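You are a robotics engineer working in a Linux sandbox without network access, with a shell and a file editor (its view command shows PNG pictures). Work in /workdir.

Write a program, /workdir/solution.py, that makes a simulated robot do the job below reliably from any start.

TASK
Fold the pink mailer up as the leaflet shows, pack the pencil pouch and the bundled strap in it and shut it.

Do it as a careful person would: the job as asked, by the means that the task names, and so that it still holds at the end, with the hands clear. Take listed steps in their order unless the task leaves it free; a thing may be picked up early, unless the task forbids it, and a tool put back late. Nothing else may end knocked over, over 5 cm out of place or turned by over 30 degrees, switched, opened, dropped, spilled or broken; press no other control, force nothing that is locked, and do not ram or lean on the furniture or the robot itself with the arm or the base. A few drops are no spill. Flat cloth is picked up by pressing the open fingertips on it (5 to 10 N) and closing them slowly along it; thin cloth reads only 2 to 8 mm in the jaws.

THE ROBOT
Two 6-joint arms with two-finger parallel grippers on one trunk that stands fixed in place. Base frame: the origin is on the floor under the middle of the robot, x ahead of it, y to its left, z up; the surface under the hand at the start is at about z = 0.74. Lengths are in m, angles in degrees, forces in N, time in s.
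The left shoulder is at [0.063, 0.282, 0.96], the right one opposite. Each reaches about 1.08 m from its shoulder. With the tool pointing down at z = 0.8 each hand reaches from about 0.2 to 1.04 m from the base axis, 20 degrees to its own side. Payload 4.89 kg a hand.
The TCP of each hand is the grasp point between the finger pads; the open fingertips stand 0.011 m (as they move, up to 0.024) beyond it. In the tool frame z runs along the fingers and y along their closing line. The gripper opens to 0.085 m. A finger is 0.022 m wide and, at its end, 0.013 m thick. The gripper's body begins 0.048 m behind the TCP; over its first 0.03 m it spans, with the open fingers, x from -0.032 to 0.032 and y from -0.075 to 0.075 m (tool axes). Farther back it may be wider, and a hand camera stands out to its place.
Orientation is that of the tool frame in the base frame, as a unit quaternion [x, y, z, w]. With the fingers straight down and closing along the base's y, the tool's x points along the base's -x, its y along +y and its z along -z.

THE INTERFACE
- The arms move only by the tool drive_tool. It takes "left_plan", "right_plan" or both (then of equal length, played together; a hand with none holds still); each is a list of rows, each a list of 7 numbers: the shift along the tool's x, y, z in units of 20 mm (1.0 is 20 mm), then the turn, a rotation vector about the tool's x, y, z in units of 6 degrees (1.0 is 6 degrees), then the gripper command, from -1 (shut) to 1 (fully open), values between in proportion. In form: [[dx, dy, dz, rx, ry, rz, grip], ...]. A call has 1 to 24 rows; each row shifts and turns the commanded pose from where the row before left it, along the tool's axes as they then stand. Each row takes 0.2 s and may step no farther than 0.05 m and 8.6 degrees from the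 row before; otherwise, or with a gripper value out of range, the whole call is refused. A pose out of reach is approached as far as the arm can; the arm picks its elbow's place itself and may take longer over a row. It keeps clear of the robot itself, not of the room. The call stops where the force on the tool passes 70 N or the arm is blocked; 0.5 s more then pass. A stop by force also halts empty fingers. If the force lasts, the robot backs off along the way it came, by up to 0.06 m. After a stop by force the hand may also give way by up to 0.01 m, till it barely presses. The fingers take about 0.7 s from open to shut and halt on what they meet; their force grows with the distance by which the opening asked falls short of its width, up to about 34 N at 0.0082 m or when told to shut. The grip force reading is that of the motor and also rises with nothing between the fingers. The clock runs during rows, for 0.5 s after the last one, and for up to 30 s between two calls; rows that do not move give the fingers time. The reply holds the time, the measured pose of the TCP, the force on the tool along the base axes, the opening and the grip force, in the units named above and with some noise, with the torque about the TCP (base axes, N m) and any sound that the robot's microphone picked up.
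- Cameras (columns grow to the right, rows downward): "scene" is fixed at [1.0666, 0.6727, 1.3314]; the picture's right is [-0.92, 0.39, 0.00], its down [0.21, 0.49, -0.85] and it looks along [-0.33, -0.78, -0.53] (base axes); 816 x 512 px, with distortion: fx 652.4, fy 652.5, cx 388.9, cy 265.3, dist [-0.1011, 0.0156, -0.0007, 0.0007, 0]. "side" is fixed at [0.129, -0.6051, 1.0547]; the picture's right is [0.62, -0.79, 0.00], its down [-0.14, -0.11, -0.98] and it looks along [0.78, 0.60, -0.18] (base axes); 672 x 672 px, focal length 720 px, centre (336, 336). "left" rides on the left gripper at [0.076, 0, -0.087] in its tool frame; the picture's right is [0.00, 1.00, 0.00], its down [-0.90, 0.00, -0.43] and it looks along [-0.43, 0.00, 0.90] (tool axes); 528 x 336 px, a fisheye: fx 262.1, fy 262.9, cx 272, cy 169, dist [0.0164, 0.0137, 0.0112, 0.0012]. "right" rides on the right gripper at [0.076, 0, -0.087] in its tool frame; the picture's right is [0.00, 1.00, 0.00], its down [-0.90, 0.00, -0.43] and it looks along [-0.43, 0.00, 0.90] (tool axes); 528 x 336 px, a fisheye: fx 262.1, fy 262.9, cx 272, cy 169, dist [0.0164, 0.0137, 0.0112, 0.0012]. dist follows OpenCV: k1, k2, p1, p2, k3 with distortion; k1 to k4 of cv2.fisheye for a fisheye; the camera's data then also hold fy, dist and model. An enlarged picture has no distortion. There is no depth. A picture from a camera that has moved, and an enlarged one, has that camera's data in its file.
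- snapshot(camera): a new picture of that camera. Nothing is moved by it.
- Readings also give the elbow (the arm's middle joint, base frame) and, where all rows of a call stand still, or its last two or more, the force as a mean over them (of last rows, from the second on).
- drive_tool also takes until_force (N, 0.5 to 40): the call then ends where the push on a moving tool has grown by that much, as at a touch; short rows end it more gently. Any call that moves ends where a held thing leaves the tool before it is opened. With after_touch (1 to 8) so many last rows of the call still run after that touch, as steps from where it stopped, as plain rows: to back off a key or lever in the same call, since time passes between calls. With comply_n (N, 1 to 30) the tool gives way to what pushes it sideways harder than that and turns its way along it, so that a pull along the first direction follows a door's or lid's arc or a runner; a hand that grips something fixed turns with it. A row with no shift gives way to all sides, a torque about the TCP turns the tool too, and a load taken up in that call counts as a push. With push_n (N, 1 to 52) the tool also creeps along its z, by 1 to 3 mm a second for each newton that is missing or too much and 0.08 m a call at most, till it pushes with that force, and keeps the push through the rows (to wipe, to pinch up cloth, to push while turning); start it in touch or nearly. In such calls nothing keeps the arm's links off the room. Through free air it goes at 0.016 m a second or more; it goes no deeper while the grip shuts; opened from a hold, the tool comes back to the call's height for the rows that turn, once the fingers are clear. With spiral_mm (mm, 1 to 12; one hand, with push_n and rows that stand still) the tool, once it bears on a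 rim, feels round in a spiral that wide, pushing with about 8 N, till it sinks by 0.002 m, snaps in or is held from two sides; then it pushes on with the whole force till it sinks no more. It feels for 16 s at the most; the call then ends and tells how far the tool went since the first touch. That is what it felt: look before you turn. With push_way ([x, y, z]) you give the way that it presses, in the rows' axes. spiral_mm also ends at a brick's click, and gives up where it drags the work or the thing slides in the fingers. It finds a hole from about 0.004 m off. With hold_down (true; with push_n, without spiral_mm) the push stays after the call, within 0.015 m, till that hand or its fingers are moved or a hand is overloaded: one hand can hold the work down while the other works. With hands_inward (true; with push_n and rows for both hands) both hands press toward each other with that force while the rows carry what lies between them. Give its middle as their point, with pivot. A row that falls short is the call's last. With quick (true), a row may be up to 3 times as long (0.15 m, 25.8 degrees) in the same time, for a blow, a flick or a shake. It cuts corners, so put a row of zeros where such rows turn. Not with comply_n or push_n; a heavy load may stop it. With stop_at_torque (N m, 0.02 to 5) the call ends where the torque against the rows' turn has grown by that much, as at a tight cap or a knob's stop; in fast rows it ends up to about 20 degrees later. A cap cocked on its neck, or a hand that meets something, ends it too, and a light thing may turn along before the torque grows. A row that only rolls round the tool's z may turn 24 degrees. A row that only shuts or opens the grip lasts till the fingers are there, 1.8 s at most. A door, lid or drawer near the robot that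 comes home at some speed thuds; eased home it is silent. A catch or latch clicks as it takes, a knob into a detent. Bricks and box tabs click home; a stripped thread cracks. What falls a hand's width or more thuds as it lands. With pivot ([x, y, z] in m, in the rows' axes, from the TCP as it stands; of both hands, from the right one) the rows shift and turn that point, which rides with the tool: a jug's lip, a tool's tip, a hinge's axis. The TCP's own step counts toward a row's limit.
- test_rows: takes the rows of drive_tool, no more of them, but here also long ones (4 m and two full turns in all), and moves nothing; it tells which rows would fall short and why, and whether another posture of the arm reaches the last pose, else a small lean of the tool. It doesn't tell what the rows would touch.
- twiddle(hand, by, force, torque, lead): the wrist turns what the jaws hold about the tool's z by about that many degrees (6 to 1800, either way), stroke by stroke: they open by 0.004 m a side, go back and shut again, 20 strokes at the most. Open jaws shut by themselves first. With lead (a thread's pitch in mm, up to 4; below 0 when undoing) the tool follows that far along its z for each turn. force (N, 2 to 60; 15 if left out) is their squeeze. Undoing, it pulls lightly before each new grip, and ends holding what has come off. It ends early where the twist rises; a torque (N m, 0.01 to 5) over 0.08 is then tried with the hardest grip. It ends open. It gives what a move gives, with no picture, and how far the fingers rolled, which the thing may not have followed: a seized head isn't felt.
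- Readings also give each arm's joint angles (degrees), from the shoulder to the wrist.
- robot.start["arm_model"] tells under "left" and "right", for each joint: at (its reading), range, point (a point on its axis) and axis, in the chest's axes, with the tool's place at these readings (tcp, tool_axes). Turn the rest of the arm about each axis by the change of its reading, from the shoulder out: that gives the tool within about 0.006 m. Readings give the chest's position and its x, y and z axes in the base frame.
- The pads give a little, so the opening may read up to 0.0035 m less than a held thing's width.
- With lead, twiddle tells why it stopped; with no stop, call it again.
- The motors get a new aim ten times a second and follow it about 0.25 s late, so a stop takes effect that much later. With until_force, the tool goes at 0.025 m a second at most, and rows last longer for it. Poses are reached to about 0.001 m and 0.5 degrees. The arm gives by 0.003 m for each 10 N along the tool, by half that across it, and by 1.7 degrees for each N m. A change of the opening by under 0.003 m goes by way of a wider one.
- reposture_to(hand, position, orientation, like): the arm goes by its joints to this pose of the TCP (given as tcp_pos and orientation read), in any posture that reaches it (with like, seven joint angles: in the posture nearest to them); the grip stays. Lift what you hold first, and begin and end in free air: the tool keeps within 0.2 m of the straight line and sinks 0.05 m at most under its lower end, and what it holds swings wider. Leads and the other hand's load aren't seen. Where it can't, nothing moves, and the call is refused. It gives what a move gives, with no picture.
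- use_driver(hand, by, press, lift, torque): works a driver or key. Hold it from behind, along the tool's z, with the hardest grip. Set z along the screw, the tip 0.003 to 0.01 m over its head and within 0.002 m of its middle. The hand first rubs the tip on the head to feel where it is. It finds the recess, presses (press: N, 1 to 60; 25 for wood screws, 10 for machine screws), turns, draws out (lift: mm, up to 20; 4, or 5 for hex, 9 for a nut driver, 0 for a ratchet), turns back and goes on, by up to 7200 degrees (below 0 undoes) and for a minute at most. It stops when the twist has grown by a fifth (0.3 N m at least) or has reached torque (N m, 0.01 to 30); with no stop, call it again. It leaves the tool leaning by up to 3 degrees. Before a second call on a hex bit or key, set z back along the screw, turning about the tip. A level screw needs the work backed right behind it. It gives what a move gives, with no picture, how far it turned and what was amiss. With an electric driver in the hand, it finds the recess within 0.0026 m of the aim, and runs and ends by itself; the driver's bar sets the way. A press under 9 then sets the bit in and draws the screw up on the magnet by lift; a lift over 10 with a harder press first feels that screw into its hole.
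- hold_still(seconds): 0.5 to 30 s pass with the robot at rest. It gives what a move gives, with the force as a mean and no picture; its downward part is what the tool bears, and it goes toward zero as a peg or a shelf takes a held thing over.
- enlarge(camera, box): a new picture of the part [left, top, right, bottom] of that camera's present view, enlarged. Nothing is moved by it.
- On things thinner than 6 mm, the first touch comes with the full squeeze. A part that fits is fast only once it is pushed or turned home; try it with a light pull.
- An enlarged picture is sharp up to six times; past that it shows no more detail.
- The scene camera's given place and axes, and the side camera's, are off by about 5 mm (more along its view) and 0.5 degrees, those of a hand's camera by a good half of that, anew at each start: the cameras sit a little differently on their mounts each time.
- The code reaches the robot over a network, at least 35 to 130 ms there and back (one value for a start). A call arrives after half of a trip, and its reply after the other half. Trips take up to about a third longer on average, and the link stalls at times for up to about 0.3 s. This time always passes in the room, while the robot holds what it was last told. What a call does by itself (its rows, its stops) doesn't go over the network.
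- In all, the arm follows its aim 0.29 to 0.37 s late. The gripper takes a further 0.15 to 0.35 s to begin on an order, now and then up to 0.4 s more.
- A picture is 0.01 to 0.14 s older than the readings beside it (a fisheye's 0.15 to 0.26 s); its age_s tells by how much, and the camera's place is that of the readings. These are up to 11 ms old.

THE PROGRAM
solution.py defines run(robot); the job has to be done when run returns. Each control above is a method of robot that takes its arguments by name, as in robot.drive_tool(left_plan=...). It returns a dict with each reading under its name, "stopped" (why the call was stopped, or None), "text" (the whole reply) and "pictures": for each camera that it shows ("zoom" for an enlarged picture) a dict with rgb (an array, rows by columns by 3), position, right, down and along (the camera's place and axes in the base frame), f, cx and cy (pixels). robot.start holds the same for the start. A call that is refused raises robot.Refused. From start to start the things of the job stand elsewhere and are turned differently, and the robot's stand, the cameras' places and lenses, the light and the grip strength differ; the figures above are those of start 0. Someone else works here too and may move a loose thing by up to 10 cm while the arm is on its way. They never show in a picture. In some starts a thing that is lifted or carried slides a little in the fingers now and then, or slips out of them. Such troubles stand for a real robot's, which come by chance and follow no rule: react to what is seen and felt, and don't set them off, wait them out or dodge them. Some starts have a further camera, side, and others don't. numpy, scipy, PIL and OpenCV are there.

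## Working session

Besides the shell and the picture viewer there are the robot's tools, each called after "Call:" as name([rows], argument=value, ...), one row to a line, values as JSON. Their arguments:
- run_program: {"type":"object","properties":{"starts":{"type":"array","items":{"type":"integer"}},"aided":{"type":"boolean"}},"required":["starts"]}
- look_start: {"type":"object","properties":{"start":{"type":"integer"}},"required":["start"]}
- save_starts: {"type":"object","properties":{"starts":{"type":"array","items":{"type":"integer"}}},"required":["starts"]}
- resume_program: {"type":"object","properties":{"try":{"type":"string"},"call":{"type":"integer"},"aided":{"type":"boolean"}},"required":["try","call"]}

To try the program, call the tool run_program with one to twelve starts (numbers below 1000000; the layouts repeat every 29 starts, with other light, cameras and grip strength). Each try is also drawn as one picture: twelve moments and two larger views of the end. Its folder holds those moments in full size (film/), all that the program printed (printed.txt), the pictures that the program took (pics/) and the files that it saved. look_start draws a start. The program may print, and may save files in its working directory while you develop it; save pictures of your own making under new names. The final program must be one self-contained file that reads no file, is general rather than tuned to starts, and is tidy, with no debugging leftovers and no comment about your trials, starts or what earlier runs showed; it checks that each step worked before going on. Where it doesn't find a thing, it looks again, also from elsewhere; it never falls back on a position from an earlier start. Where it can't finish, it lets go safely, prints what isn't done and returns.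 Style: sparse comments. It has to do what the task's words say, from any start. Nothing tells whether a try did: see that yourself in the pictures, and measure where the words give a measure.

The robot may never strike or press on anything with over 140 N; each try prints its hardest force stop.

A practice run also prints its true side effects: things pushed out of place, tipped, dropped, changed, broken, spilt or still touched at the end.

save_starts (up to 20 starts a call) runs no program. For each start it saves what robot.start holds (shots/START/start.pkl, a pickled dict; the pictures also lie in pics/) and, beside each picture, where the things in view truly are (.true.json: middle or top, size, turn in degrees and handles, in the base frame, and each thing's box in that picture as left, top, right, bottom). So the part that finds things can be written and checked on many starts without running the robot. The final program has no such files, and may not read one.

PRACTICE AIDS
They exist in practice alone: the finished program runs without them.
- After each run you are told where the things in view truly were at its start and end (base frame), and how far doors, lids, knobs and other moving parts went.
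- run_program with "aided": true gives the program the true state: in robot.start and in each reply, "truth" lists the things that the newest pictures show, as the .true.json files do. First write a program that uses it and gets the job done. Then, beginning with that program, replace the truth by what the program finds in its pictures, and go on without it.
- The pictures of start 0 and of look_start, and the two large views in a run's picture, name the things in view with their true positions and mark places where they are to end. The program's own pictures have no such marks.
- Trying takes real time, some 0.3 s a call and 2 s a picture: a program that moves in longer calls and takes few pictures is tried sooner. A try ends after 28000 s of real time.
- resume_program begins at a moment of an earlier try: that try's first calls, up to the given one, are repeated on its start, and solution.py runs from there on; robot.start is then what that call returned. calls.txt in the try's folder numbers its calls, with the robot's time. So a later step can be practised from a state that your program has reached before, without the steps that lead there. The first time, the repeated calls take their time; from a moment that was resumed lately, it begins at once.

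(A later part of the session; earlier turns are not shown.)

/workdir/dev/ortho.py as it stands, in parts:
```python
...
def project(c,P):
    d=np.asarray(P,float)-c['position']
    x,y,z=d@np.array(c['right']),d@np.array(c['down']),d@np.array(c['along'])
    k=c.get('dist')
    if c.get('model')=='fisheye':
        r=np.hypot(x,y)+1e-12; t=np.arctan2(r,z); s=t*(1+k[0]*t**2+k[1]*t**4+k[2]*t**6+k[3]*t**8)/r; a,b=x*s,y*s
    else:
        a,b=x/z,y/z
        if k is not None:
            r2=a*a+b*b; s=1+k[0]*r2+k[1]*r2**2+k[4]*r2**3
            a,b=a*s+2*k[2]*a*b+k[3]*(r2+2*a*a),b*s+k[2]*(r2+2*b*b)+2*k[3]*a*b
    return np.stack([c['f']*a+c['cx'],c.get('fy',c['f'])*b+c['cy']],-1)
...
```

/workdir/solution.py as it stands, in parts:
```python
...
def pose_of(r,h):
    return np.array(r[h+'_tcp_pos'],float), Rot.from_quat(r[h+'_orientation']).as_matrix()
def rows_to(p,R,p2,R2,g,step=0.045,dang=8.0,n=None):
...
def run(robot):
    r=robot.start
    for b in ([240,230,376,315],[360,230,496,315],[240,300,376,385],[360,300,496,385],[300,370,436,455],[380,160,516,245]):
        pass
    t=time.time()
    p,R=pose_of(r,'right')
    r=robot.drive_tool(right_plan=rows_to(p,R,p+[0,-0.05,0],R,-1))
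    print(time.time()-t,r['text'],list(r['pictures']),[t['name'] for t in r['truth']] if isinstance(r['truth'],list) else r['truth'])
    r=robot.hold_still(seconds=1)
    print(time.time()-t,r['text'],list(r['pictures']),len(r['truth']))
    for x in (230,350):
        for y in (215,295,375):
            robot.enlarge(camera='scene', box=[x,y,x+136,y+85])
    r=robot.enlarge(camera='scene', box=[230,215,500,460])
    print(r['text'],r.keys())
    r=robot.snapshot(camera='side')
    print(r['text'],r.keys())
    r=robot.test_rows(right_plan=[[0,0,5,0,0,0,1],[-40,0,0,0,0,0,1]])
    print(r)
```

View /workdir/tmp/a.png

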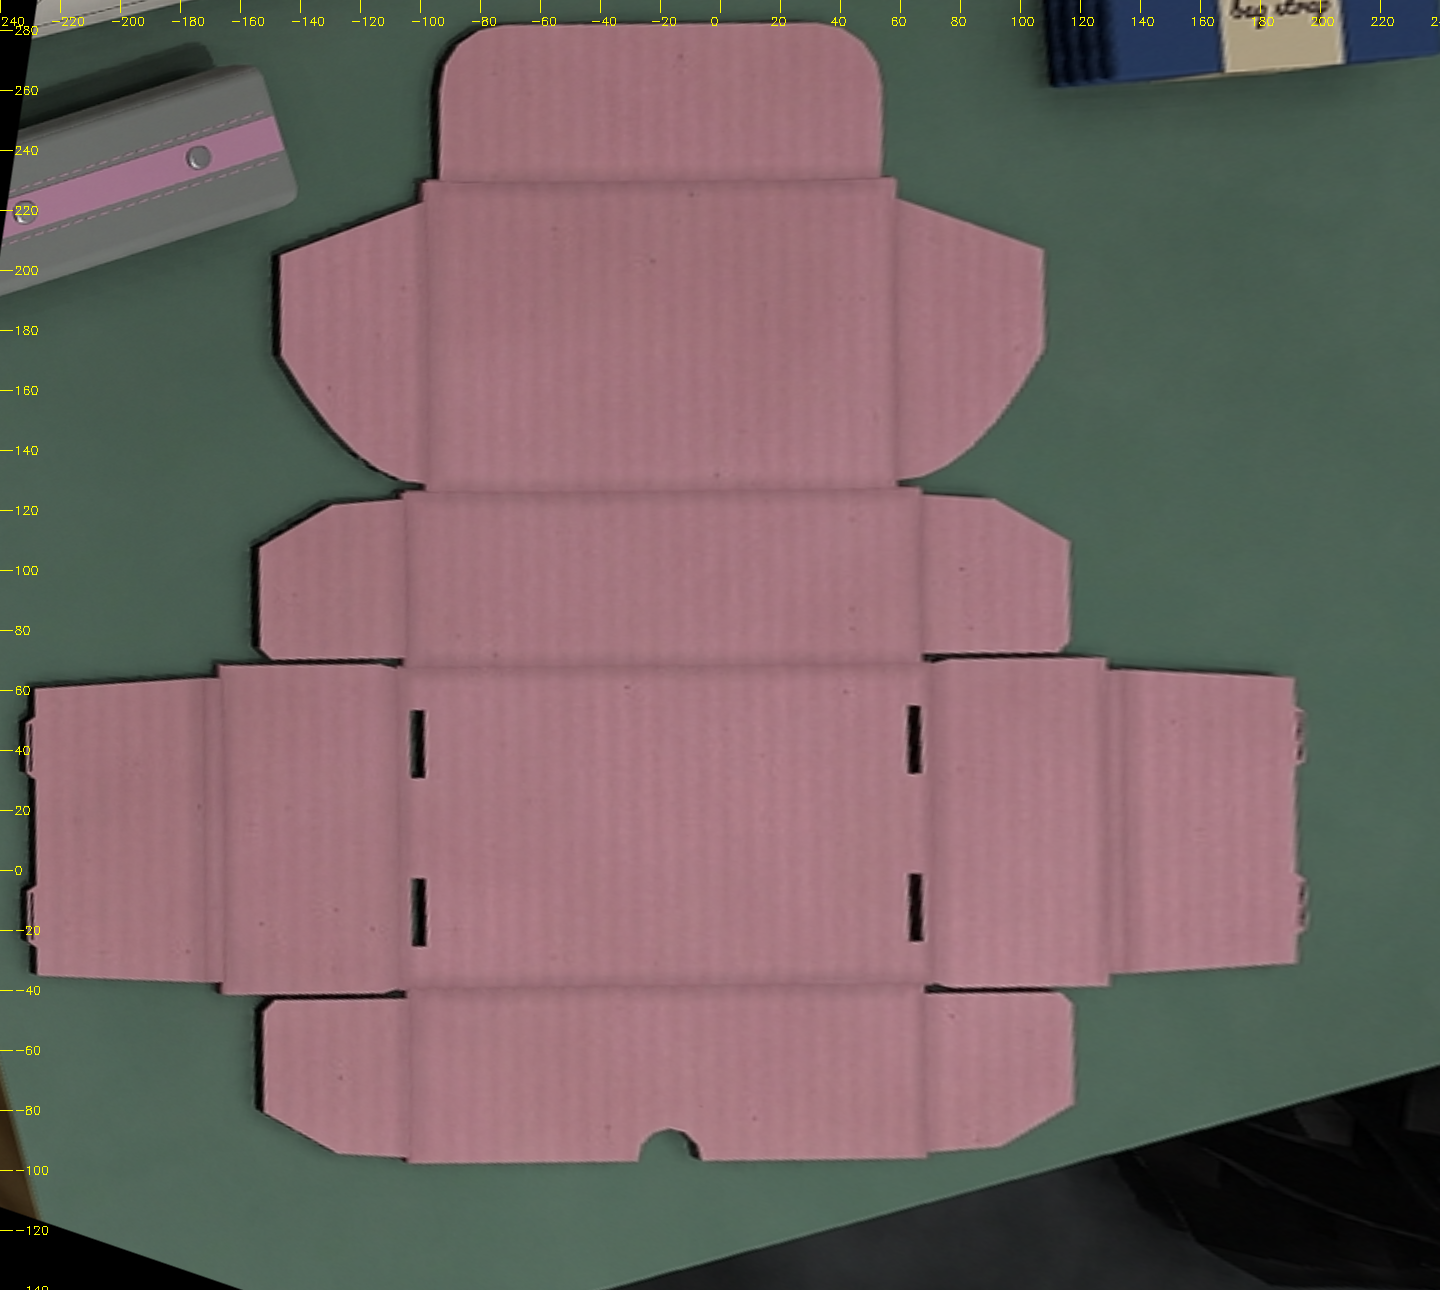

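```bash
cd /workdir
cat > dev/lib1.py <<'E'
import numpy as np, time
from scipy.spatial.transform import Rotation as Rot, Slerp
np.set_printoptions(precision=1,suppress=True,linewidth=160)
TIP=0.024
def unit(v): v=np.array(v,float); return v/np.linalg.norm(v)
def rz(a): return Rot.from_euler('z',a,degrees=True).as_matrix()
def rot(ax,a): return Rot.from_rotvec(unit(ax)*np.radians(a)).as_matrix()
def tool(cam_az,lean_az=0,lean=0):
    R=rz(cam_az-180)@np.diag([-1.,1,-1])
    return rot([-np.sin(np.radians(lean_az)),np.cos(np.radians(lean_az)),0],lean)@R
class Rig:
    def __init__(s,robot):
        s.robot=robot; s.r=robot.start; s.g={h:2*s.r[h+'_opening']/0.085-1 if s.r[h+'_opening']>0.003 else -1 for h in('left','right')}
        s.g={h:min(1,v) for h,v in s.g.items()}
        s.frame()
    def T(s): return {t['name'].replace('pink mailer ',''):t for t in s.r['truth']}
    def frame(s):
        T=s.T(); m=T['pink mailer']; a=np.radians(m['yaw'])
        for n in ('outer wall','front ear','back ear'):
            if 'left '+n in T and 'right '+n in T:
                d=np.array(T['right '+n]['pivot'])-T['left '+n]['pivot']; a=np.arctan2(d[1],d[0]); break
        s.o=np.array([*m['centre'][:2],0.74]); s.B=rz(np.degrees(a))
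    def pose(s,h):
        R=Rot.from_quat(s.r[h+'_orientation']).as_matrix()
        return np.array(s.r[h+'_tcp_pos'],float),R
    def tip(s,h):
        p,R=s.pose(h); return s.B.T@(p+R[:,2]*TIP-s.o)*1000
    def world(s,tip,R):
        R=s.B@R; return s.o+s.B@np.array(tip,float)/1000-R[:,2]*TIP,R
    def rows(s,h,way,step,dang=8):
        p,R=s.pose(h); out=[]
        for tip,Rb in way:
            p2,R2=s.world(tip,Rb)
            rv=Rot.from_matrix(R.T@R2).as_rotvec()
            n=max(1,int(np.ceil(max(np.linalg.norm(p2-p)*1000/step,np.degrees(np.linalg.norm(rv))/dang))))
            for i in range(n):
                out.append(list(map(float,[*(R.T@(p2-p)/n/0.02),*(np.degrees(rv/n)/6),s.g[h]])))
                R=R@Rot.from_rotvec(rv/n).as_matrix()
            p=p2
        return out
    def go(s,h,*way,step=40,g=None,**kw):
        if g is not None: s.g[h]=g
        rows=s.rows(h,way,step)
        for i in range(0,len(rows),24):
            s.r=s.robot.drive_tool(**{h+'_plan':rows[i:i+24]},**kw)
            if s.r['stopped']: break
        e=np.linalg.norm(s.tip(h)-way[-1][0])
        if s.r['stopped'] or e>3: print('  !',h,s.r['stopped'],'err %.1f'%e)
    def raw(s,h,rows,**kw):
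        s.r=s.robot.drive_tool(**{h+'_plan':rows},**kw)
        if s.r['stopped']: print('  !',h,s.r['stopped'])
    def hold(s,h,n=12):
        p,R=s.pose(h)
        s.raw(h,[[0,0,0,0,0,0,s.g[h]]]*4,push_n=n,hold_down=True,push_way=list(map(float,R.T@[0,0,-1])))
    def wait(s,t=0.5): s.r=s.robot.hold_still(seconds=t)
    def log(s,tag,h=None,names=None):
        T=s.T(); m=T['pink mailer']
        o=s.B.T@(np.array(m['centre'])-s.o)*1000
        a=' '.join('%s=%.0f'%(''.join(w[0] for w in n.split()),t['now']) for n,t in T.items() if 'now' in t and abs(t['now'])>0.5)
        f=''
        for k in ([h] if h else ('left','right')):
            F=s.r.get(k+'_mean force',s.r[k+'_wrist_force'])
            f+=' %s %s F%s'%(k[0],s.tip(k),s.B.T@F)
        print('%s t%.0f%s | box %s y%.0f t%s | %s'%(tag,s.r['time'],f,o,m['yaw'],m.get('tilt'),a))
    def zoom(s,cam,at=(0,0,30),size=300):
        c=s.robot.start['pictures'][cam] if hasattr(s,'nocam') is False and cam in s.robot.start['pictures'] else None
        if c is None:
            s.cams=getattr(s,'cams',{})
            if cam not in s.cams: s.cams[cam]=s.robot.snapshot(camera=cam)['pictures'][cam]
            c=s.cams[cam]
        d=s.o+s.B@np.array(at)/1000-c['position']; z=d@c['along']
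        u,v=c['cx']+c['f']*(d@c['right'])/z,c['cy']+c['f']*(d@c['down'])/z
        H,W=c['rgb'].shape[:2]; w=c['f']*size/1000/z/2; hh=w*H/W
        s.robot.enlarge(camera=cam,box=[int(max(0,u-w)),int(max(0,v-hh)),int(min(W,u+w)),int(min(H,v+hh))])
E
cat > dev/e1.py <<'E'
def run(robot):
    s=Rig(robot)
    Rr=tool(-90); Rl=tool(90,160,40)
    Rl=tool(180,160,40)
    s.go('right',([40,-140,120],Rr),g=-1)
    s.go('left',([-50,20,100],Rl),g=-1)
    s.go('left',([-50,20,20],Rl))
    s.go('left',([-50,20,0],Rl),step=3,until_force=4); s.log('touch')
    s.hold('left'); s.wait(); s.log('held')
    s.go('right',([40,-130,15],Rr))
    s.go('right',([40,-130,-5],Rr),step=2,until_force=3); s.log('table')
    s.wait(); s.log('wait','right')
    s.raw('right',[[0,0,0,0,0,0,-1]]*3); s.log('zero','right')
    z=s.tip('right')[2]
    s.go('right',([40,-130,z+1.0],Rr)); s.log('up','right')
    s.zoom('side',(40,-120,10),120)
    s.go('right',([40,-115,z+1.0],Rr),step=1,until_force=3); s.log('edge','right')
    s.wait(); s.log('wait')
    y0=s.tip('right')[1]; L=59
    for a in (10,20,30,40,50):
        ar=np.radians(a)
        s.go('right',([40,y0+L*(1-np.cos(ar))+0.3,z+1+L*np.sin(ar)],Rr),step=3); s.log('arc%d'%a,'right')
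    s.zoom('side',(40,-90,30),200)
    for y,zz in ((-90,44),(-75,42),(-65,40)):
        s.go('right',([40,y,zz],Rr),step=5); s.wait(); s.log('push','right')
    s.zoom('side',(40,-60,30),250)
    s.go('right',([40,-130,40],Rr),step=10); s.log('back','right'); s.wait(3); s.log('back','right')
E
cat dev/lib1.py dev/e1.py > solution.py
```

```text
(no output)
```

Call:
run_program(starts=[3], aided=true)

```text
start 3: the program ran to its end; ended at 43 s after 29 calls; force stops 0; side effects: order box is still touched; picture: runs/004_start3/film.png
truly, at the start (base frame, m): pink mailer middle [0.749, 0.101, 0.741], turned -94.0 degrees; pencil pouch middle [0.968, 0.3, 0.749], turned -123.0 degrees; pink mailer inside top [0.753, 0.101, 0.743], turned -94.0 degrees; bundled strap middle [0.779, -0.179, 0.748], turned -32.0 degrees; pink mailer left front ear middle [0.674, 0.217, 0.741], turned to -0.0 degrees (shut 90.0, open 0.0); pivot pin middle [0.715, -0.27, 0.763], turned -90.0 degrees; pink mailer right inner wall middle [0.737, -0.084, 0.741], turned to 0.0 degrees (shut 90.0, open 0.0); pink mailer right front ear middle [0.66, -0.005, 0.741], turned to -0.0 degrees (shut 90.0, open 0.0); pink mailer right wall top middle [0.739, -0.052, 0.741], turned to 0.0 degrees (shut 90.0, open 0.0); pink mailer left inner wall middle [0.76, 0.286, 0.741], turned to 0.0 degrees (shut 90.0, open 0.0); ball grip middle [0.715, -0.355, 0.758], turned -90.0 degrees; pink mailer left wall top middle [0.758, 0.254, 0.741], turned to 0.0 degrees (shut 90.0, open 0.0); return spring middle [0.785, -0.27, 0.755], turned -90.0 degrees; pink mailer left outer wall middle [0.756, 0.221, 0.741], turned to -0.0 degrees (shut 90.0, open 0.0); pink mailer right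 outer wall middle [0.741, -0.019, 0.741], turned to -0.0 degrees (shut 90.0, open 0.0); pink mailer front wall middle [0.666, 0.106, 0.741], turned to 0.0 degrees (shut 90.0, open 0.0)
truly, at the end (base frame, m): pink mailer middle [0.75, 0.101, 0.741], turned -93.0 degrees; pencil pouch middle [0.968, 0.3, 0.749], turned -123.0 degrees; pink mailer inside top [0.754, 0.101, 0.743], turned -93.0 degrees; bundled strap middle [0.779, -0.179, 0.748], turned -32.0 degrees; pink mailer left outer wall middle [0.757, 0.221, 0.741], turned to 0.0 degrees (shut 90.0, open 0.0); pink mailer left back ear middle [0.838, 0.207, 0.741], turned to 0.0 degrees (shut 90.0, open 0.0); pink mailer front wall middle [0.667, 0.106, 0.742], turned to 0.0 degrees (shut 90.0, open 0.0); pink mailer back wall middle [0.833, 0.096, 0.741], turned to 0.0 degrees (shut 90.0, open 0.0); pink mailer left wall top middle [0.759, 0.254, 0.742], turned to -0.0 degrees (shut 90.0, open 0.0); pink mailer right front ear middle [0.662, -0.005, 0.742], turned to -0.0 degrees (shut 90.0, open 0.0); pink mailer left front ear middle [0.674, 0.217, 0.742], turned to 0.0 degrees (shut 90.0, open 0.0); pink mailer left inner wall middle [0.76, 0.286, 0.742], turned to -0.0 degrees (shut 90.0, open 0.0); pink mailer left lid wing middle [0.921, 0.193, 0.741], turned to 0.0 degrees (shut 90.0, open 0.0); pink mailer lid middle [0.915, 0.092, 0.742], turned to -0.0 degrees (shut 90.0, open 0.0); pink mailer right outer wall middle [0.743, -0.019, 0.742], turned to -0.0 degrees (shut 90.0, open 0.0); pink mailer right wall top middle [0.741, -0.052, 0.742], turned to 0.0 degrees (shut 90.0, open 0.0)
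truly, parts that move: pink mailer left front ear turns from 90 (shut) to 0 (open) degrees: -0 at the start, -0 to -0 on the way, 0 at the end; pink mailer right inner wall turns from 90 (shut) to 0 (open) degrees: 0 at the start, 0 to 0 on the way, 0 at the end; pink mailer right front ear turns from 90 (shut) to 0 (open) degrees: -0 at the start, -0 to -0 on the way, -0 at the end; pink mailer right wall top turns from 90 (shut) to 0 (open) degrees: 0 at the start, 0 to 0 on the way, 0 at the end; pink mailer left inner wall turns from 90 (shut) to 0 (open) degrees: 0 at the start, 0 to 0 on the way, -0 at the end; pink mailer left wall top turns from 90 (shut) to 0 (open) degrees: 0 at the start, 0 to 0 on the way, -0 at the end; pink mailer left outer wall turns from 90 (shut) to 0 (open) degrees: -0 at the start, -0 to -0 on the way, 0 at the end; pink mailer right outer wall turns from 90 (shut) to 0 (open) degrees: -0 at the start, -0 to -0 on the way, -0 at the end
  ! left stopped in row 6 (left hand): the force on the tool changed by as much as was asked; the commanded pose now lies on the row's line, as far along as the tool got err 10.6
touch t8 l [-50.4  21.   10.5] F[ 0.5 -0.6  1.9] r [  40.  -139.5  120.9] F[ 0.2 -0.4  0.2] | box [0. 0. 1.] y-94 t0 | 
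held t11 l [-50.4  20.8   9.4] F[ 0.3 -2.9 11.8] r [  40.  -139.7  121.1] F[-0.1  0.1 -0.1] | box [0. 0. 1.] y-94 t0 | 
  ! right stopped in row 10 (right hand): the force on the tool changed by as much as was asked; the commanded pose now lies on the row's line, as far along as the tool got err 5.0
table t15 l [-50.4  20.9   9.4] F[-0.1 -3.3 11.6] r [  39.9 -130.7    0. ] F[ 0.5 -0.8  0.6] | box [0. 0. 1.] y-94 t0 | 
wait t16 r [  39.8 -130.6    0.2] F[0.3 0.1 0.3] | box [0. 0. 1.] y-94 t0 | 
zero t18 r [  39.8 -130.6    0.2] F[-0.   0.1 -0.1] | box [0. 0. 1.] y-94 t0 | 
up t18 r [  39.4 -129.9    0.4] F[ 0.2 -0.6  0.9] | box [0. 0. 1.] y-94 t0 | 
  ! right stopped in row 10 (right hand): the force on the tool changed by as much as was asked; the commanded pose now lies on the row's line, as far along as the tool got err 8.5
edge t21 r [  40.1 -123.5    0.5] F[-0.8  0.1 -0.4] | box [-0.1  1.   1. ] y-93 t0 | 
wait t22 l [-50.6  21.6   9.4] F[-0.  -0.5 11.7] r [  40.  -123.9    0.6] F[ 0.1 -0.1 -0.1] | box [-0.1  1.   1. ] y-93 t0 | 
arc10 t24 r [  39.9 -122.6   11.8] F[-0.3  0.3 -0.2] | box [-0.1  1.   1. ] y-93 t0 | 
arc20 t25 r [  40.3 -119.8   20.6] F[0.6 0.  0.3] | box [-0.1  1.   1. ] y-93 t0 | 
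arc30 t27 r [  39.5 -115.6   31.7] F[ 1.   0.1 -0.7] | box [-0.1  1.   1. ] y-93 t0 | 
arc40 t28 r [  40.1 -108.9   38.3] F[-0.1 -0.   0.2] | box [-0.1  1.   1. ] y-93 t0 | 
arc50 t30 r [  39.8 -103.2   47.2] F[-0.4  0.1  0.6] | box [-0.1  1.   1. ] y-93 t0 | 
push t32 r [ 39.7 -90.   43.7] F[-0.1  0.1  0. ] | box [-0.1  1.   1. ] y-93 t0 | 
push t35 r [ 40.1 -75.1  41.7] F[-0.1 -0.2 -0.2] | box [-0.1  1.   1. ] y-93 t0 | 
push t37 r [ 40.8 -64.3  40.3] F[ 0.1  0.2 -0.1] | box [-0.1  1.   1. ] y-93 t0 | 
back t40 r [  39.  -129.9   38.9] F[-0.9 -0.1 -0.7] | box [-0.1  1.   1. ] y-93 t0 | 
back t43 r [  39.  -130.1   39.2] F[-0. -0. -0.] | box [-0.1  1.   1. ] y-93 t0 |
```

```bash
cd /workdir; cat > dev/mont.py <<'E'
import sys,glob,os
from PIL import Image,ImageDraw
# mont.py run [glob-ish indices] -> tmp/m.png
run=sorted(glob.glob('/workdir/runs/'+sys.argv[1]+'*'))[-1] if sys.argv[1]!='last' else sorted(glob.glob('/workdir/runs/*'))[-1]
fs=[f for f in sorted(glob.glob(run+'/pics/*.png')) if not os.path.basename(f).startswith('000')]
sel=sys.argv[2] if len(sys.argv)>2 else ':'
if sel=='film': fs=sorted(glob.glob(run+'/film/*.png'))
elif ':' in sel: fs=eval('fs[%s]'%sel)
else: fs=[fs[int(i)] for i in sel.split(',')]
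cols=int(sys.argv[3]) if len(sys.argv)>3 else min(3,len(fs)); w=int(sys.argv[4]) if len(sys.argv)>4 else 520
ims=[Image.open(f) for f in fs]; ims=[i.resize((w,int(w*i.size[1]/i.size[0]))) for i in ims]
rows=[ims[i:i+cols] for i in range(0,len(ims),cols)]; hs=[max(i.size[1] for i in r) for r in rows]
M=Image.new('RGB',(cols*w,sum(hs))); d=ImageDraw.Draw(M); k=0
for j,r in enumerate(rows):
    for i,im in enumerate(r):
        M.paste(im,(i*w,sum(hs[:j]))); d.text((i*w+3,sum(hs[:j])+3),os.path.basename(fs[k]),fill=(255,255,0)); k+=1
M.save('/workdir/tmp/m.png'); print(run,len(fs))
E
python3 dev/mont.py last
```

```text
/workdir/runs/004_start3 3
```

View /workdir/tmp/m.png

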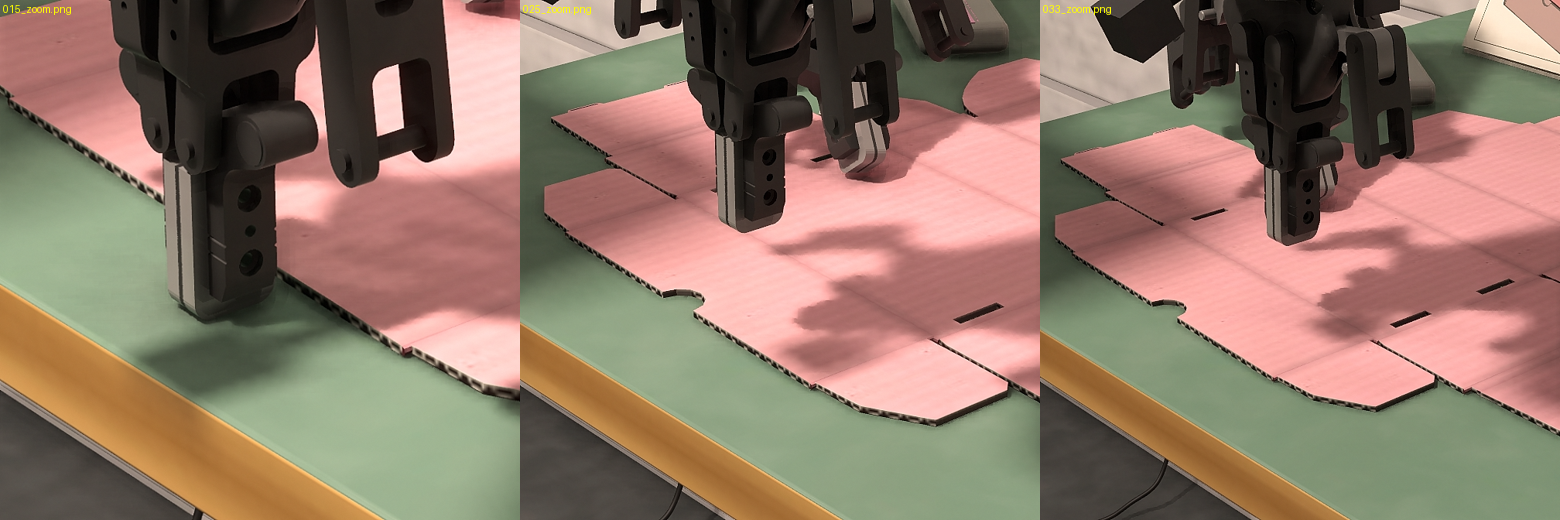

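```bash
cd /workdir; cat > dev/e1.py <<'E'
def run(robot):
    s=Rig(robot)
    Rr=tool(-90); Rl=tool(180,160,40)
    X=25
    s.go('right',([X,-160,120],Rr),g=-1)
    s.go('left',([-50,30,100],Rl),g=-1)
    s.go('left',([X-10,30,16],Rl))
    s.go('left',([X-10,30,0],Rl),step=3,until_force=4)
    s.hold('left',20)
    s.go('right',([X,-130,15],Rr))
    s.go('right',([X,-130,-5],Rr),step=2,until_force=3)
    z=s.tip('right')[2]
    s.go('right',([X,-127,z+0.7],Rr))
    p,R=s.pose('right'); way=list(map(float,R.T@s.B@[0,1,0]))
    s.raw('right',[[0,0,0,0,0,0,-1]]*6,push_n=4,push_way=way); s.log('edge')
    y0=s.tip('right')[1]; L=59
    for a in (10,20,30,40,50):
        ar=np.radians(a)
        s.go('right',([X,y0+L*(1-np.cos(ar)),z+1+L*np.sin(ar)],Rr),step=3,push_n=4,push_way=way); s.log('arc%d'%a,'right')
    s.zoom('side',(40,-90,30),200)
    for y,zz in ((-90,44),(-75,42),(-65,40)):
        s.go('right',([X,y,zz],Rr),step=5); s.wait(); s.log('push','right')
    s.zoom('side',(40,-60,30),250)
    s.go('right',([X,-130,40],Rr),step=10); s.log('back','right'); s.wait(3); s.log('back','right')
E
sed -i "s/print('  !',h,s.r\['stopped'\],'err %.1f'%e)/print('  !',h,str(s.r['stopped'])[:70],'err %.1f'%e)/" dev/lib1.py
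cat dev/lib1.py dev/e1.py > solution.py
```

```text
(no output)
```

Call:
run_program(starts=[3], aided=true)

```text
start 3: the program ran to its end; ended at 39 s after 24 calls; force stops 0; side effects: order box is still touched; picture: runs/005_start3/film.png
truly, at the start (base frame, m): pink mailer middle [0.749, 0.101, 0.741], turned -94.0 degrees; pencil pouch middle [0.968, 0.3, 0.749], turned -123.0 degrees; pink mailer inside top [0.753, 0.101, 0.743], turned -94.0 degrees; bundled strap middle [0.779, -0.179, 0.748], turned -32.0 degrees; pink mailer left front ear middle [0.674, 0.217, 0.741], turned to -0.0 degrees (shut 90.0, open 0.0); pivot pin middle [0.715, -0.27, 0.763], turned -90.0 degrees; pink mailer right inner wall middle [0.737, -0.084, 0.741], turned to 0.0 degrees (shut 90.0, open 0.0); pink mailer right front ear middle [0.66, -0.005, 0.741], turned to -0.0 degrees (shut 90.0, open 0.0); pink mailer right wall top middle [0.739, -0.052, 0.741], turned to 0.0 degrees (shut 90.0, open 0.0); pink mailer left inner wall middle [0.76, 0.286, 0.741], turned to 0.0 degrees (shut 90.0, open 0.0); ball grip middle [0.715, -0.355, 0.758], turned -90.0 degrees; pink mailer left wall top middle [0.758, 0.254, 0.741], turned to 0.0 degrees (shut 90.0, open 0.0); return spring middle [0.785, -0.27, 0.755], turned -90.0 degrees; pink mailer left outer wall middle [0.756, 0.221, 0.741], turned to -0.0 degrees (shut 90.0, open 0.0); pink mailer right outer wall middle [0.741, -0.019, 0.741], turned to -0.0 degrees (shut 90.0, open 0.0); pink mailer front wall middle [0.666, 0.106, 0.741], turned to 0.0 degrees (shut 90.0, open 0.0)
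truly, at the end (base frame, m): pink mailer middle [0.749, 0.101, 0.741], turned -94.0 degrees; pencil pouch middle [0.968, 0.3, 0.749], turned -123.0 degrees; pink mailer inside top [0.753, 0.101, 0.743], turned -94.0 degrees; bundled strap middle [0.779, -0.179, 0.748], turned -32.0 degrees; pink mailer back wall middle [0.833, 0.096, 0.741], turned to 0.0 degrees (shut 90.0, open 0.0); pink mailer front wall middle [0.666, 0.106, 0.742], turned to 0.5 degrees (shut 90.0, open 0.0); pink mailer right front ear middle [0.66, -0.005, 0.742], turned to 0.0 degrees (shut 90.0, open 0.0); pink mailer right back ear middle [0.824, -0.015, 0.741], turned to 0.0 degrees (shut 90.0, open 0.0); pink mailer left back ear middle [0.838, 0.207, 0.742], turned to 0.0 degrees (shut 90.0, open 0.0); pink mailer right outer wall middle [0.742, -0.019, 0.741], turned to 0.0 degrees (shut 90.0, open 0.0); pink mailer left outer wall middle [0.757, 0.221, 0.741], turned to 0.0 degrees (shut 90.0, open 0.0); pink mailer lid middle [0.915, 0.09, 0.742], turned to -0.0 degrees (shut 90.0, open 0.0); pink mailer left front ear middle [0.674, 0.217, 0.742], turned to -0.0 degrees (shut 90.0, open 0.0); pink mailer right wall top middle [0.74, -0.052, 0.742], turned to -0.0 degrees (shut 90.0, open 0.0); pink mailer left wall top middle [0.759, 0.254, 0.742], turned to -0.0 degrees (shut 90.0, open 0.0); pink mailer right lid wing middle [0.909, -0.01, 0.741], turned to 0.0 degrees (shut 90.0, open 0.0)
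truly, parts that move: pink mailer left front ear turns from 90 (shut) to 0 (open) degrees: -0 at the start, -0 to -0 on the way, -0 at the end; pink mailer right inner wall turns from 90 (shut) to 0 (open) degrees: 0 at the start, 0 to 0 on the way, 0 at the end; pink mailer right front ear turns from 90 (shut) to 0 (open) degrees: -0 at the start, -0 to -0 on the way, 0 at the end; pink mailer right wall top turns from 90 (shut) to 0 (open) degrees: 0 at the start, 0 to 0 on the way, -0 at the end; pink mailer left inner wall turns from 90 (shut) to 0 (open) degrees: 0 at the start, 0 to 0 on the way, 0 at the end; pink mailer left wall top turns from 90 (shut) to 0 (open) degrees: 0 at the start, 0 to 0 on the way, -0 at the end; pink mailer left outer wall turns from 90 (shut) to 0 (open) degrees: -0 at the start, -0 to -0 on the way, 0 at the end; pink mailer right outer wall turns from 90 (shut) to 0 (open) degrees: -0 at the start, -0 to -0 on the way, 0 at the end
  ! left stopped in row 5 (left hand): the force on the tool changed by as much err 10.8
  ! right stopped in row 10 (right hand): the force on the tool changed by as mu err 5.2
edge t19 l [15.2 30.7  9.3] F[-0.4 -3.2 19.1] r [  25.4 -123.6    0.2] F[ 1.1 -3.2  1.1] | box [0. 0. 1.] y-94 t0 | 
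arc10 t20 r [  25.2 -121.6   11.1] F[-0.2 -0.9 -0.4] | box [0. 0. 1.] y-94 t0 | fw=1
  ! right None err 5.2
arc20 t22 r [  25.  -114.9   21.9] F[-0.2  0.1  0.1] | box [0. 0. 1.] y-94 t0 | fw=1
  ! right None err 3.5
arc30 t23 r [  24.9 -112.2   30.6] F[ 0.2  0.3 -0.4] | box [0. 0. 1.] y-94 t0 | fw=1
  ! right None err 4.0
arc40 t24 r [  25.1 -105.9   38.2] F[ 0.1 -0.3  0.6] | box [0. 0. 1.] y-94 t0 | fw=1
arc50 t26 r [ 24.8 -99.7  46.9] F[-0.1  0.7 -0.3] | box [0. 0. 1.] y-94 t0 | fw=1
push t28 r [ 25.4 -89.7  43.6] F[-0.1  0.1  0.1] | box [0. 0. 1.] y-94 t0 | fw=1
push t31 r [ 25.4 -75.1  42.5] F[-0.1  0.  -0.3] | box [0. 0. 1.] y-94 t0 | fw=1
push t33 r [ 25.  -65.9  39.4] F[-0.3  0.1  0.3] | box [0. 0. 1.] y-94 t0 | 
back t35 r [  25.6 -129.    40.5] F[-1.  -0.5  1. ] | box [0. 0. 1.] y-94 t0 | 
back t39 r [  25.6 -129.1   40.3] F[0.1 0.  0. ] | box [0. 0. 1.] y-94 t0 |
```

```bash
cd /workdir; head -12 runs/005_start3/calls.txt; cat > dev/e1.py <<'E'
def run(robot):
    s=Rig(robot)
    Rr=tool(-90); X=25
    p,R=s.pose('right'); way=list(map(float,R.T@s.B@[0,1,0]))
    s.raw('right',[[0,0,0,0,0,0,-1]]*8,push_n=8,push_way=way); s.log('edge')
    for i in range(10):
        s.raw('right',[[0,0,-0.025,0,0,0,-1]]*2+[[0,0,0,0,0,0,-1]]*3,push_n=8,push_way=way); s.log('up','right')
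        if i in (1,4): s.zoom('side',(25,-113,5),70)
E
cat dev/lib1.py dev/e1.py > solution.py
```

```text
1 3.2 s drive_tool
2 6.5 s drive_tool
3 7.9 s drive_tool
4 9.5 s drive_tool
5 11.0 s drive_tool
6 13.2 s drive_tool
7 15.8 s drive_tool
8 16.7 s drive_tool
9 18.6 s drive_tool
10 20.1 s drive_tool
11 21.7 s drive_tool
12 23.0 s drive_tool
```

Call:
resume_program(try="005_start3", call=9, aided=true)

```text
start 3: the program ran to its end; ended at 38 s after 14 calls; force stops 0; side effects: order box is still touched; order box front is still touched; picture: runs/006_start3/film.png
truly, at the start (base frame, m): pink mailer middle [0.749, 0.101, 0.741], turned -94.0 degrees; pencil pouch middle [0.968, 0.3, 0.749], turned -123.0 degrees; pink mailer inside top [0.753, 0.101, 0.743], turned -94.0 degrees; bundled strap middle [0.779, -0.179, 0.748], turned -32.0 degrees; pink mailer left front ear middle [0.674, 0.217, 0.741], turned to -0.0 degrees (shut 90.0, open 0.0); pivot pin middle [0.715, -0.27, 0.763], turned -90.0 degrees; pink mailer right inner wall middle [0.737, -0.084, 0.741], turned to 0.0 degrees (shut 90.0, open 0.0); pink mailer right front ear middle [0.66, -0.005, 0.741], turned to -0.0 degrees (shut 90.0, open 0.0); pink mailer right wall top middle [0.739, -0.052, 0.741], turned to 0.0 degrees (shut 90.0, open 0.0); pink mailer left inner wall middle [0.76, 0.286, 0.741], turned to 0.0 degrees (shut 90.0, open 0.0); ball grip middle [0.715, -0.355, 0.758], turned -90.0 degrees; pink mailer left wall top middle [0.758, 0.254, 0.741], turned to 0.0 degrees (shut 90.0, open 0.0); return spring middle [0.785, -0.27, 0.755], turned -90.0 degrees; pink mailer left outer wall middle [0.756, 0.221, 0.741], turned to -0.0 degrees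 (shut 90.0, open 0.0); pink mailer right outer wall middle [0.741, -0.019, 0.741], turned to -0.0 degrees (shut 90.0, open 0.0); pink mailer front wall middle [0.666, 0.106, 0.741], turned to 0.0 degrees (shut 90.0, open 0.0)
truly, at the end (base frame, m): pink mailer middle [0.752, 0.101, 0.741], turned -93.0 degrees; pencil pouch middle [0.968, 0.3, 0.749], turned -123.0 degrees; pink mailer inside top [0.756, 0.101, 0.743], turned -93.0 degrees; bundled strap middle [0.779, -0.179, 0.748], turned -32.0 degrees; pink mailer front wall middle [0.669, 0.106, 0.746], turned to 8.4 degrees (shut 90.0, open 0.0); pink mailer back wall middle [0.836, 0.096, 0.741], turned to 0.0 degrees (shut 90.0, open 0.0); pink mailer right front ear middle [0.664, -0.005, 0.746], turned to 0.0 degrees (shut 90.0, open 0.0); pink mailer right back ear middle [0.827, -0.015, 0.742], turned to 0.0 degrees (shut 90.0, open 0.0); pink mailer left back ear middle [0.841, 0.207, 0.742], turned to 0.0 degrees (shut 90.0, open 0.0); pink mailer right outer wall middle [0.745, -0.019, 0.742], turned to 0.1 degrees (shut 90.0, open 0.0); pink mailer left outer wall middle [0.759, 0.221, 0.742], turned to 0.0 degrees (shut 90.0, open 0.0); pink mailer lid middle [0.917, 0.091, 0.742], turned to -0.0 degrees (shut 90.0, open 0.0); pink mailer left front ear middle [0.677, 0.217, 0.746], turned to 0.0 degrees (shut 90.0, open 0.0); pink mailer right wall top middle [0.743, -0.052, 0.742], turned to -0.0 degrees (shut 90.0, open 0.0); pink mailer left wall top middle [0.761, 0.254, 0.742], turned to -0.0 degrees (shut 90.0, open 0.0); pink mailer right lid wing middle [0.912, -0.01, 0.742], turned to -0.0 degrees (shut 90.0, open 0.0)
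truly, parts that move: pink mailer left front ear turns from 90 (shut) to 0 (open) degrees: -0 at the start, -0 to -0 on the way, 0 at the end; pink mailer right inner wall turns from 90 (shut) to 0 (open) degrees: 0 at the start, 0 to 0 on the way, 0 at the end; pink mailer right front ear turns from 90 (shut) to 0 (open) degrees: -0 at the start, -0 to -0 on the way, 0 at the end; pink mailer right wall top turns from 90 (shut) to 0 (open) degrees: 0 at the start, 0 to 0 on the way, -0 at the end; pink mailer left inner wall turns from 90 (shut) to 0 (open) degrees: 0 at the start, 0 to 0 on the way, 0 at the end; pink mailer left wall top turns from 90 (shut) to 0 (open) degrees: 0 at the start, 0 to 0 on the way, -0 at the end; pink mailer left outer wall turns from 90 (shut) to 0 (open) degrees: -0 at the start, -0 to -0 on the way, 0 at the end; pink mailer right outer wall turns from 90 (shut) to 0 (open) degrees: -0 at the start, -0 to 0.1 on the way, 0.1 at the end
edge t21 l [15.1 31.6  9.2] F[-0.5 -1.4 19.1] r [  25.4 -123.3    0. ] F[ 0.4 -6.9  1.6] | box [-0.1  1.   1. ] y-93 t0 | 
up t22 r [  25.2 -122.9    0.3] F[ 0.9 -7.9 -0.2] | box [-0.1  1.   1. ] y-94 t0 | 
up t24 r [  25.6 -122.7    1.3] F[ 0.2 -7.3 -0.6] | box [-0.1  1.   1. ] y-93 t0 | fw=1
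up t26 r [  25.2 -122.1    2.4] F[ 1.5 -8.5 -0.2] | box [-0.1  2.   1. ] y-93 t0 | fw=2
up t28 r [  25.2 -122.3    2.8] F[ 0.9 -7.7 -0.6] | box [-0.1  2.   1. ] y-93 t0 | fw=3
up t30 r [  24.9 -122.1    4.3] F[ 1.3 -8.3 -0.3] | box [-0.1  2.   1. ] y-93 t0 | fw=4
up t32 r [  25.  -121.8    5. ] F[ 0.6 -7.4 -0.8] | box [-0.1  2.   1. ] y-93 t0 | fw=5
up t33 r [  25.2 -121.7    5.8] F[ 1.4 -8.2 -0.7] | box [-0.1  2.   1. ] y-93 t0 | fw=6
up t35 r [  25.3 -121.4    6.6] F[ 0.6 -7.5 -1.2] | box [-0.1  2.   1. ] y-93 t0 | fw=6
up t37 r [  25.  -121.2    7.6] F[ 0.7 -7.5 -1.3] | box [-0.1  2.   1. ] y-93 t0 | fw=7
up t38 r [  25.1 -121.2    8.8] F[ 0.7 -7.4 -1.3] | box [-0.1  2.   1. ] y-93 t0 | fw=8
```

```bash
cd /workdir; tail -2 runs/006_start3/calls.txt; cat > dev/e1.py <<'E'
def run(robot):
    s=Rig(robot)
    Rr=tool(-90); X=25
    p,R=s.pose('right'); way=list(map(float,R.T@s.B@[0,1,0]))
    y0=-124; L=59
    for a in (15,22,30,40):
        ar=np.radians(a)
        s.go('right',([X,y0+L*(1-np.cos(ar)),0.5+L*np.sin(ar)],Rr),step=2,push_n=6,push_way=way); s.log('arc%d'%a,'right')
    s.zoom('side',(25,-100,30),150)
    for y,zz in ((-100,38),(-90,38),(-80,38),(-66,38)):
        s.go('right',([X,y,zz],Rr),step=5); s.wait(); s.log('push','right')
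    s.zoom('side',(25,-60,30),250)
    for y in (-70,-75,-80,-90,-110):
        s.go('right',([X,y,38],Rr),step=5); s.wait(); s.log('back','right')
    s.wait(10); s.log('back','right')
    s.go('right',([X,-66,38],Rr),step=5); s.wait(); s.log('push','right')
    s.go('right',([X,-50,38],Rr),step=5); s.wait(); s.log('push','right')
    s.go('right',([X,-110,38],Rr),step=5); s.wait(); s.log('back','right')
    s.go('right',([X,-50,30],Rr),([X,-35,30],Rr),step=5); s.wait(); s.log('push','right')
    s.zoom('side',(25,-60,30),300)
    s.go('right',([X,-110,38],Rr),step=5); s.wait(); s.log('back','right')
    s.wait(20); s.log('back','right')
E
cat dev/lib1.py dev/e1.py > solution.py
```

```text
22 36.7 s drive_tool
23 38.4 s drive_tool
```

Call:
resume_program(try="006_start3", call=22, aided=true)

```text
start 3: the program ran to its end; ended at 116 s after 38 calls; force stops 0; side effects: order box is still touched; picture: runs/007_start3/film.png
truly, at the start (base frame, m): pink mailer middle [0.749, 0.101, 0.741], turned -94.0 degrees; pencil pouch middle [0.968, 0.3, 0.749], turned -123.0 degrees; pink mailer inside top [0.753, 0.101, 0.743], turned -94.0 degrees; bundled strap middle [0.779, -0.179, 0.748], turned -32.0 degrees; pink mailer left front ear middle [0.674, 0.217, 0.741], turned to -0.0 degrees (shut 90.0, open 0.0); pivot pin middle [0.715, -0.27, 0.763], turned -90.0 degrees; pink mailer right inner wall middle [0.737, -0.084, 0.741], turned to 0.0 degrees (shut 90.0, open 0.0); pink mailer right front ear middle [0.66, -0.005, 0.741], turned to -0.0 degrees (shut 90.0, open 0.0); pink mailer right wall top middle [0.739, -0.052, 0.741], turned to 0.0 degrees (shut 90.0, open 0.0); pink mailer left inner wall middle [0.76, 0.286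, 0.741], turned to 0.0 degrees (shut 90.0, open 0.0); ball grip middle [0.715, -0.355, 0.758], turned -90.0 degrees; pink mailer left wall top middle [0.758, 0.254, 0.741], turned to 0.0 degrees (shut 90.0, open 0.0); return spring middle [0.785, -0.27, 0.755], turned -90.0 degrees; pink mailer left outer wall middle [0.756, 0.221, 0.741], turned to -0.0 degrees (shut 90.0, open 0.0); pink mailer right outer wall middle [0.741, -0.019, 0.741], turned to -0.0 degrees (shut 90.0, open 0.0); pink mailer front wall middle [0.666, 0.106, 0.741], turned to 0.0 degrees (shut 90.0, open 0.0)
truly, at the end (base frame, m): pink mailer middle [0.752, 0.101, 0.741], turned -93.0 degrees; pencil pouch middle [0.968, 0.3, 0.749], turned -123.0 degrees; pink mailer inside top [0.756, 0.101, 0.743], turned -93.0 degrees; bundled strap middle [0.779, -0.179, 0.748], turned -32.0 degrees; pink mailer back wall middle [0.836, 0.096, 0.741], turned to 0.0 degrees (shut 90.0, open 0.0); pink mailer front wall middle [0.669, 0.106, 0.741], turned to -0.0 degrees (shut 90.0, open 0.0); pink mailer right front ear middle [0.663, -0.005, 0.741], turned to 0.0 degrees (shut 90.0, open 0.0); pink mailer right back ear middle [0.827, -0.015, 0.742], turned to 0.1 degrees (shut 90.0, open 0.0); pink mailer left back ear middle [0.841, 0.207, 0.742], turned to 0.0 degrees (shut 90.0, open 0.0); pink mailer right outer wall middle [0.745, -0.019, 0.742], turned to 0.0 degrees (shut 90.0, open 0.0); pink mailer left outer wall middle [0.759, 0.221, 0.742], turned to 0.1 degrees (shut 90.0, open 0.0); pink mailer lid middle [0.917, 0.091, 0.742], turned to -0.0 degrees (shut 90.0, open 0.0); pink mailer left front ear middle [0.677, 0.217, 0.742], turned to 0.0 degrees (shut 90.0, open 0.0); pink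 mailer right wall top middle [0.743, -0.052, 0.742], turned to -0.0 degrees (shut 90.0, open 0.0); pink mailer left wall top middle [0.761, 0.254, 0.742], turned to -0.0 degrees (shut 90.0, open 0.0); pink mailer right lid wing middle [0.912, -0.01, 0.742], turned to -0.0 degrees (shut 90.0, open 0.0)
truly, parts that move: pink mailer left front ear turns from 90 (shut) to 0 (open) degrees: -0 at the start, -0 to -0 on the way, 0 at the end; pink mailer right inner wall turns from 90 (shut) to 0 (open) degrees: 0 at the start, 0 to 0 on the way, 0 at the end; pink mailer right front ear turns from 90 (shut) to 0 (open) degrees: -0 at the start, -0 to -0 on the way, 0 at the end; pink mailer right wall top turns from 90 (shut) to 0 (open) degrees: 0 at the start, 0 to 0 on the way, -0 at the end; pink mailer left inner wall turns from 90 (shut) to 0 (open) degrees: 0 at the start, 0 to 0 on the way, 0 at the end; pink mailer left wall top turns from 90 (shut) to 0 (open) degrees: 0 at the start, 0 to 0 on the way, -0 at the end; pink mailer left outer wall turns from 90 (shut) to 0 (open) degrees: -0 at the start, -0 to 0.1 on the way, 0.1 at the end; pink mailer right outer wall turns from 90 (shut) to 0 (open) degrees: -0 at the start, -0 to 0.1 on the way, 0 at the end
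arc15 t38 r [  25.4 -119.4   17. ] F[-0.4 -0.1 -0.6] | box [0. 0. 1.] y-93 t0 | 
  ! right None err 5.0
arc22 t40 r [  25.2 -114.7   22.7] F[-0.5 -0.5 -0.4] | box [0. 0. 1.] y-93 t0 | 
  ! right None err 7.6
arc30 t41 r [  25.2 -108.5   30.3] F[ 0.3 -0.3  0. ] | box [0. 0. 1.] y-93 t0 | 
  ! right None err 9.1
arc40 t43 r [  24.3 -101.1   38.7] F[-0.4 -0.4 -0.9] | box [0. 0. 1.] y-93 t0 | 
push t45 r [ 24.9 -99.2  38. ] F[ 0.2 -0.1  0.2] | box [0. 0. 1.] y-93 t0 | 
push t47 r [ 25.8 -90.4  38.1] F[-0.1 -0.1 -0.2] | box [0. 0. 1.] y-93 t0 | 
push t50 r [ 24.5 -80.8  37.4] F[-0.1  0.   0.1] | box [0. 0. 1.] y-93 t0 | 
push t52 r [ 25.2 -65.7  38.2] F[ 0.1 -0.1 -0.1] | box [0. 0. 1.] y-93 t0 | 
back t54 r [ 24.6 -70.2  38.2] F[0.  0.1 0.2] | box [0. 0. 1.] y-93 t0 | 
back t56 r [ 25.5 -74.7  38.3] F[-0.1  0.2  0. ] | box [0. 0. 1.] y-93 t0 | 
back t59 r [ 25.  -80.   37.9] F[ 0.2 -0.2  0.1] | box [0. 0. 1.] y-93 t0 | 
back t61 r [ 24.8 -90.2  37.5] F[-0.3 -0.2  0.3] | box [0. 0. 1.] y-93 t0 | 
back t64 r [  24.9 -109.6   38.4] F[0.  0.  0.3] | box [0. 0. 1.] y-93 t0 | 
back t74 r [  24.9 -109.6   38.4] F[-0.1  0.1 -0. ] | box [0. 0. 1.] y-93 t0 | 
push t78 r [ 25.2 -66.5  38.8] F[-0.   0.1 -0.1] | box [0. 0. 1.] y-93 t0 | 
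push t80 r [ 24.6 -50.3  37.7] F[ 0.2 -0.1  0.1] | box [0. 0. 1.] y-93 t0 | 
back t85 r [  25.1 -109.6   38. ] F[ 0.1 -0.1 -0.1] | box [0. 0. 1.] y-93 t0 | 
push t90 r [ 25.3 -35.1  30. ] F[ 0.  -0.1 -0.1] | box [0. 0. 1.] y-93 t0 | 
back t95 r [  24.7 -110.    38.1] F[-0.2 -0.   0.1] | box [0. 0. 1.] y-93 t0 | 
back t116 r [  24.7 -110.    38.1] F[ 0.  -0.1 -0.1] | box [0. 0. 1.] y-93 t0 |
```

```bash
cd /workdir; cat > dev/e1.py <<'E'
def run(robot):
    s=Rig(robot)
    Rr=tool(-90); X=25
    p,R=s.pose('right'); way=list(map(float,R.T@s.B@[0,1,0]))
    for i in range(16):
        a=np.radians(s.T()['front wall']['now']+1.5)
        if a<0.06: break
        d=R.T@s.B@np.array([0,np.sin(a),np.cos(a)])*1.0/20
        s.raw('right',[[*map(float,d),0,0,0,-1]]*3+[[0,0,0,0,0,0,-1]]*1,push_n=9,push_way=way); s.log('up','right')
        if i in (1,4): s.zoom('side',(25,-113,15),70)
    if a<0.06: return
    for y,zz in ((-80,42),(-66,38)):
        s.go('right',([X,y,zz],Rr),step=5); s.wait(); s.log('push','right')
    s.zoom('side',(25,-60,30),250)
    for y in (-70,-75,-80,-90,-110):
        s.go('right',([X,y,38],Rr),step=5); s.wait(); s.log('back','right')
    s.wait(10); s.log('back','right')
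E
cat dev/lib1.py dev/e1.py > solution.py
```

```text
(no output)
```

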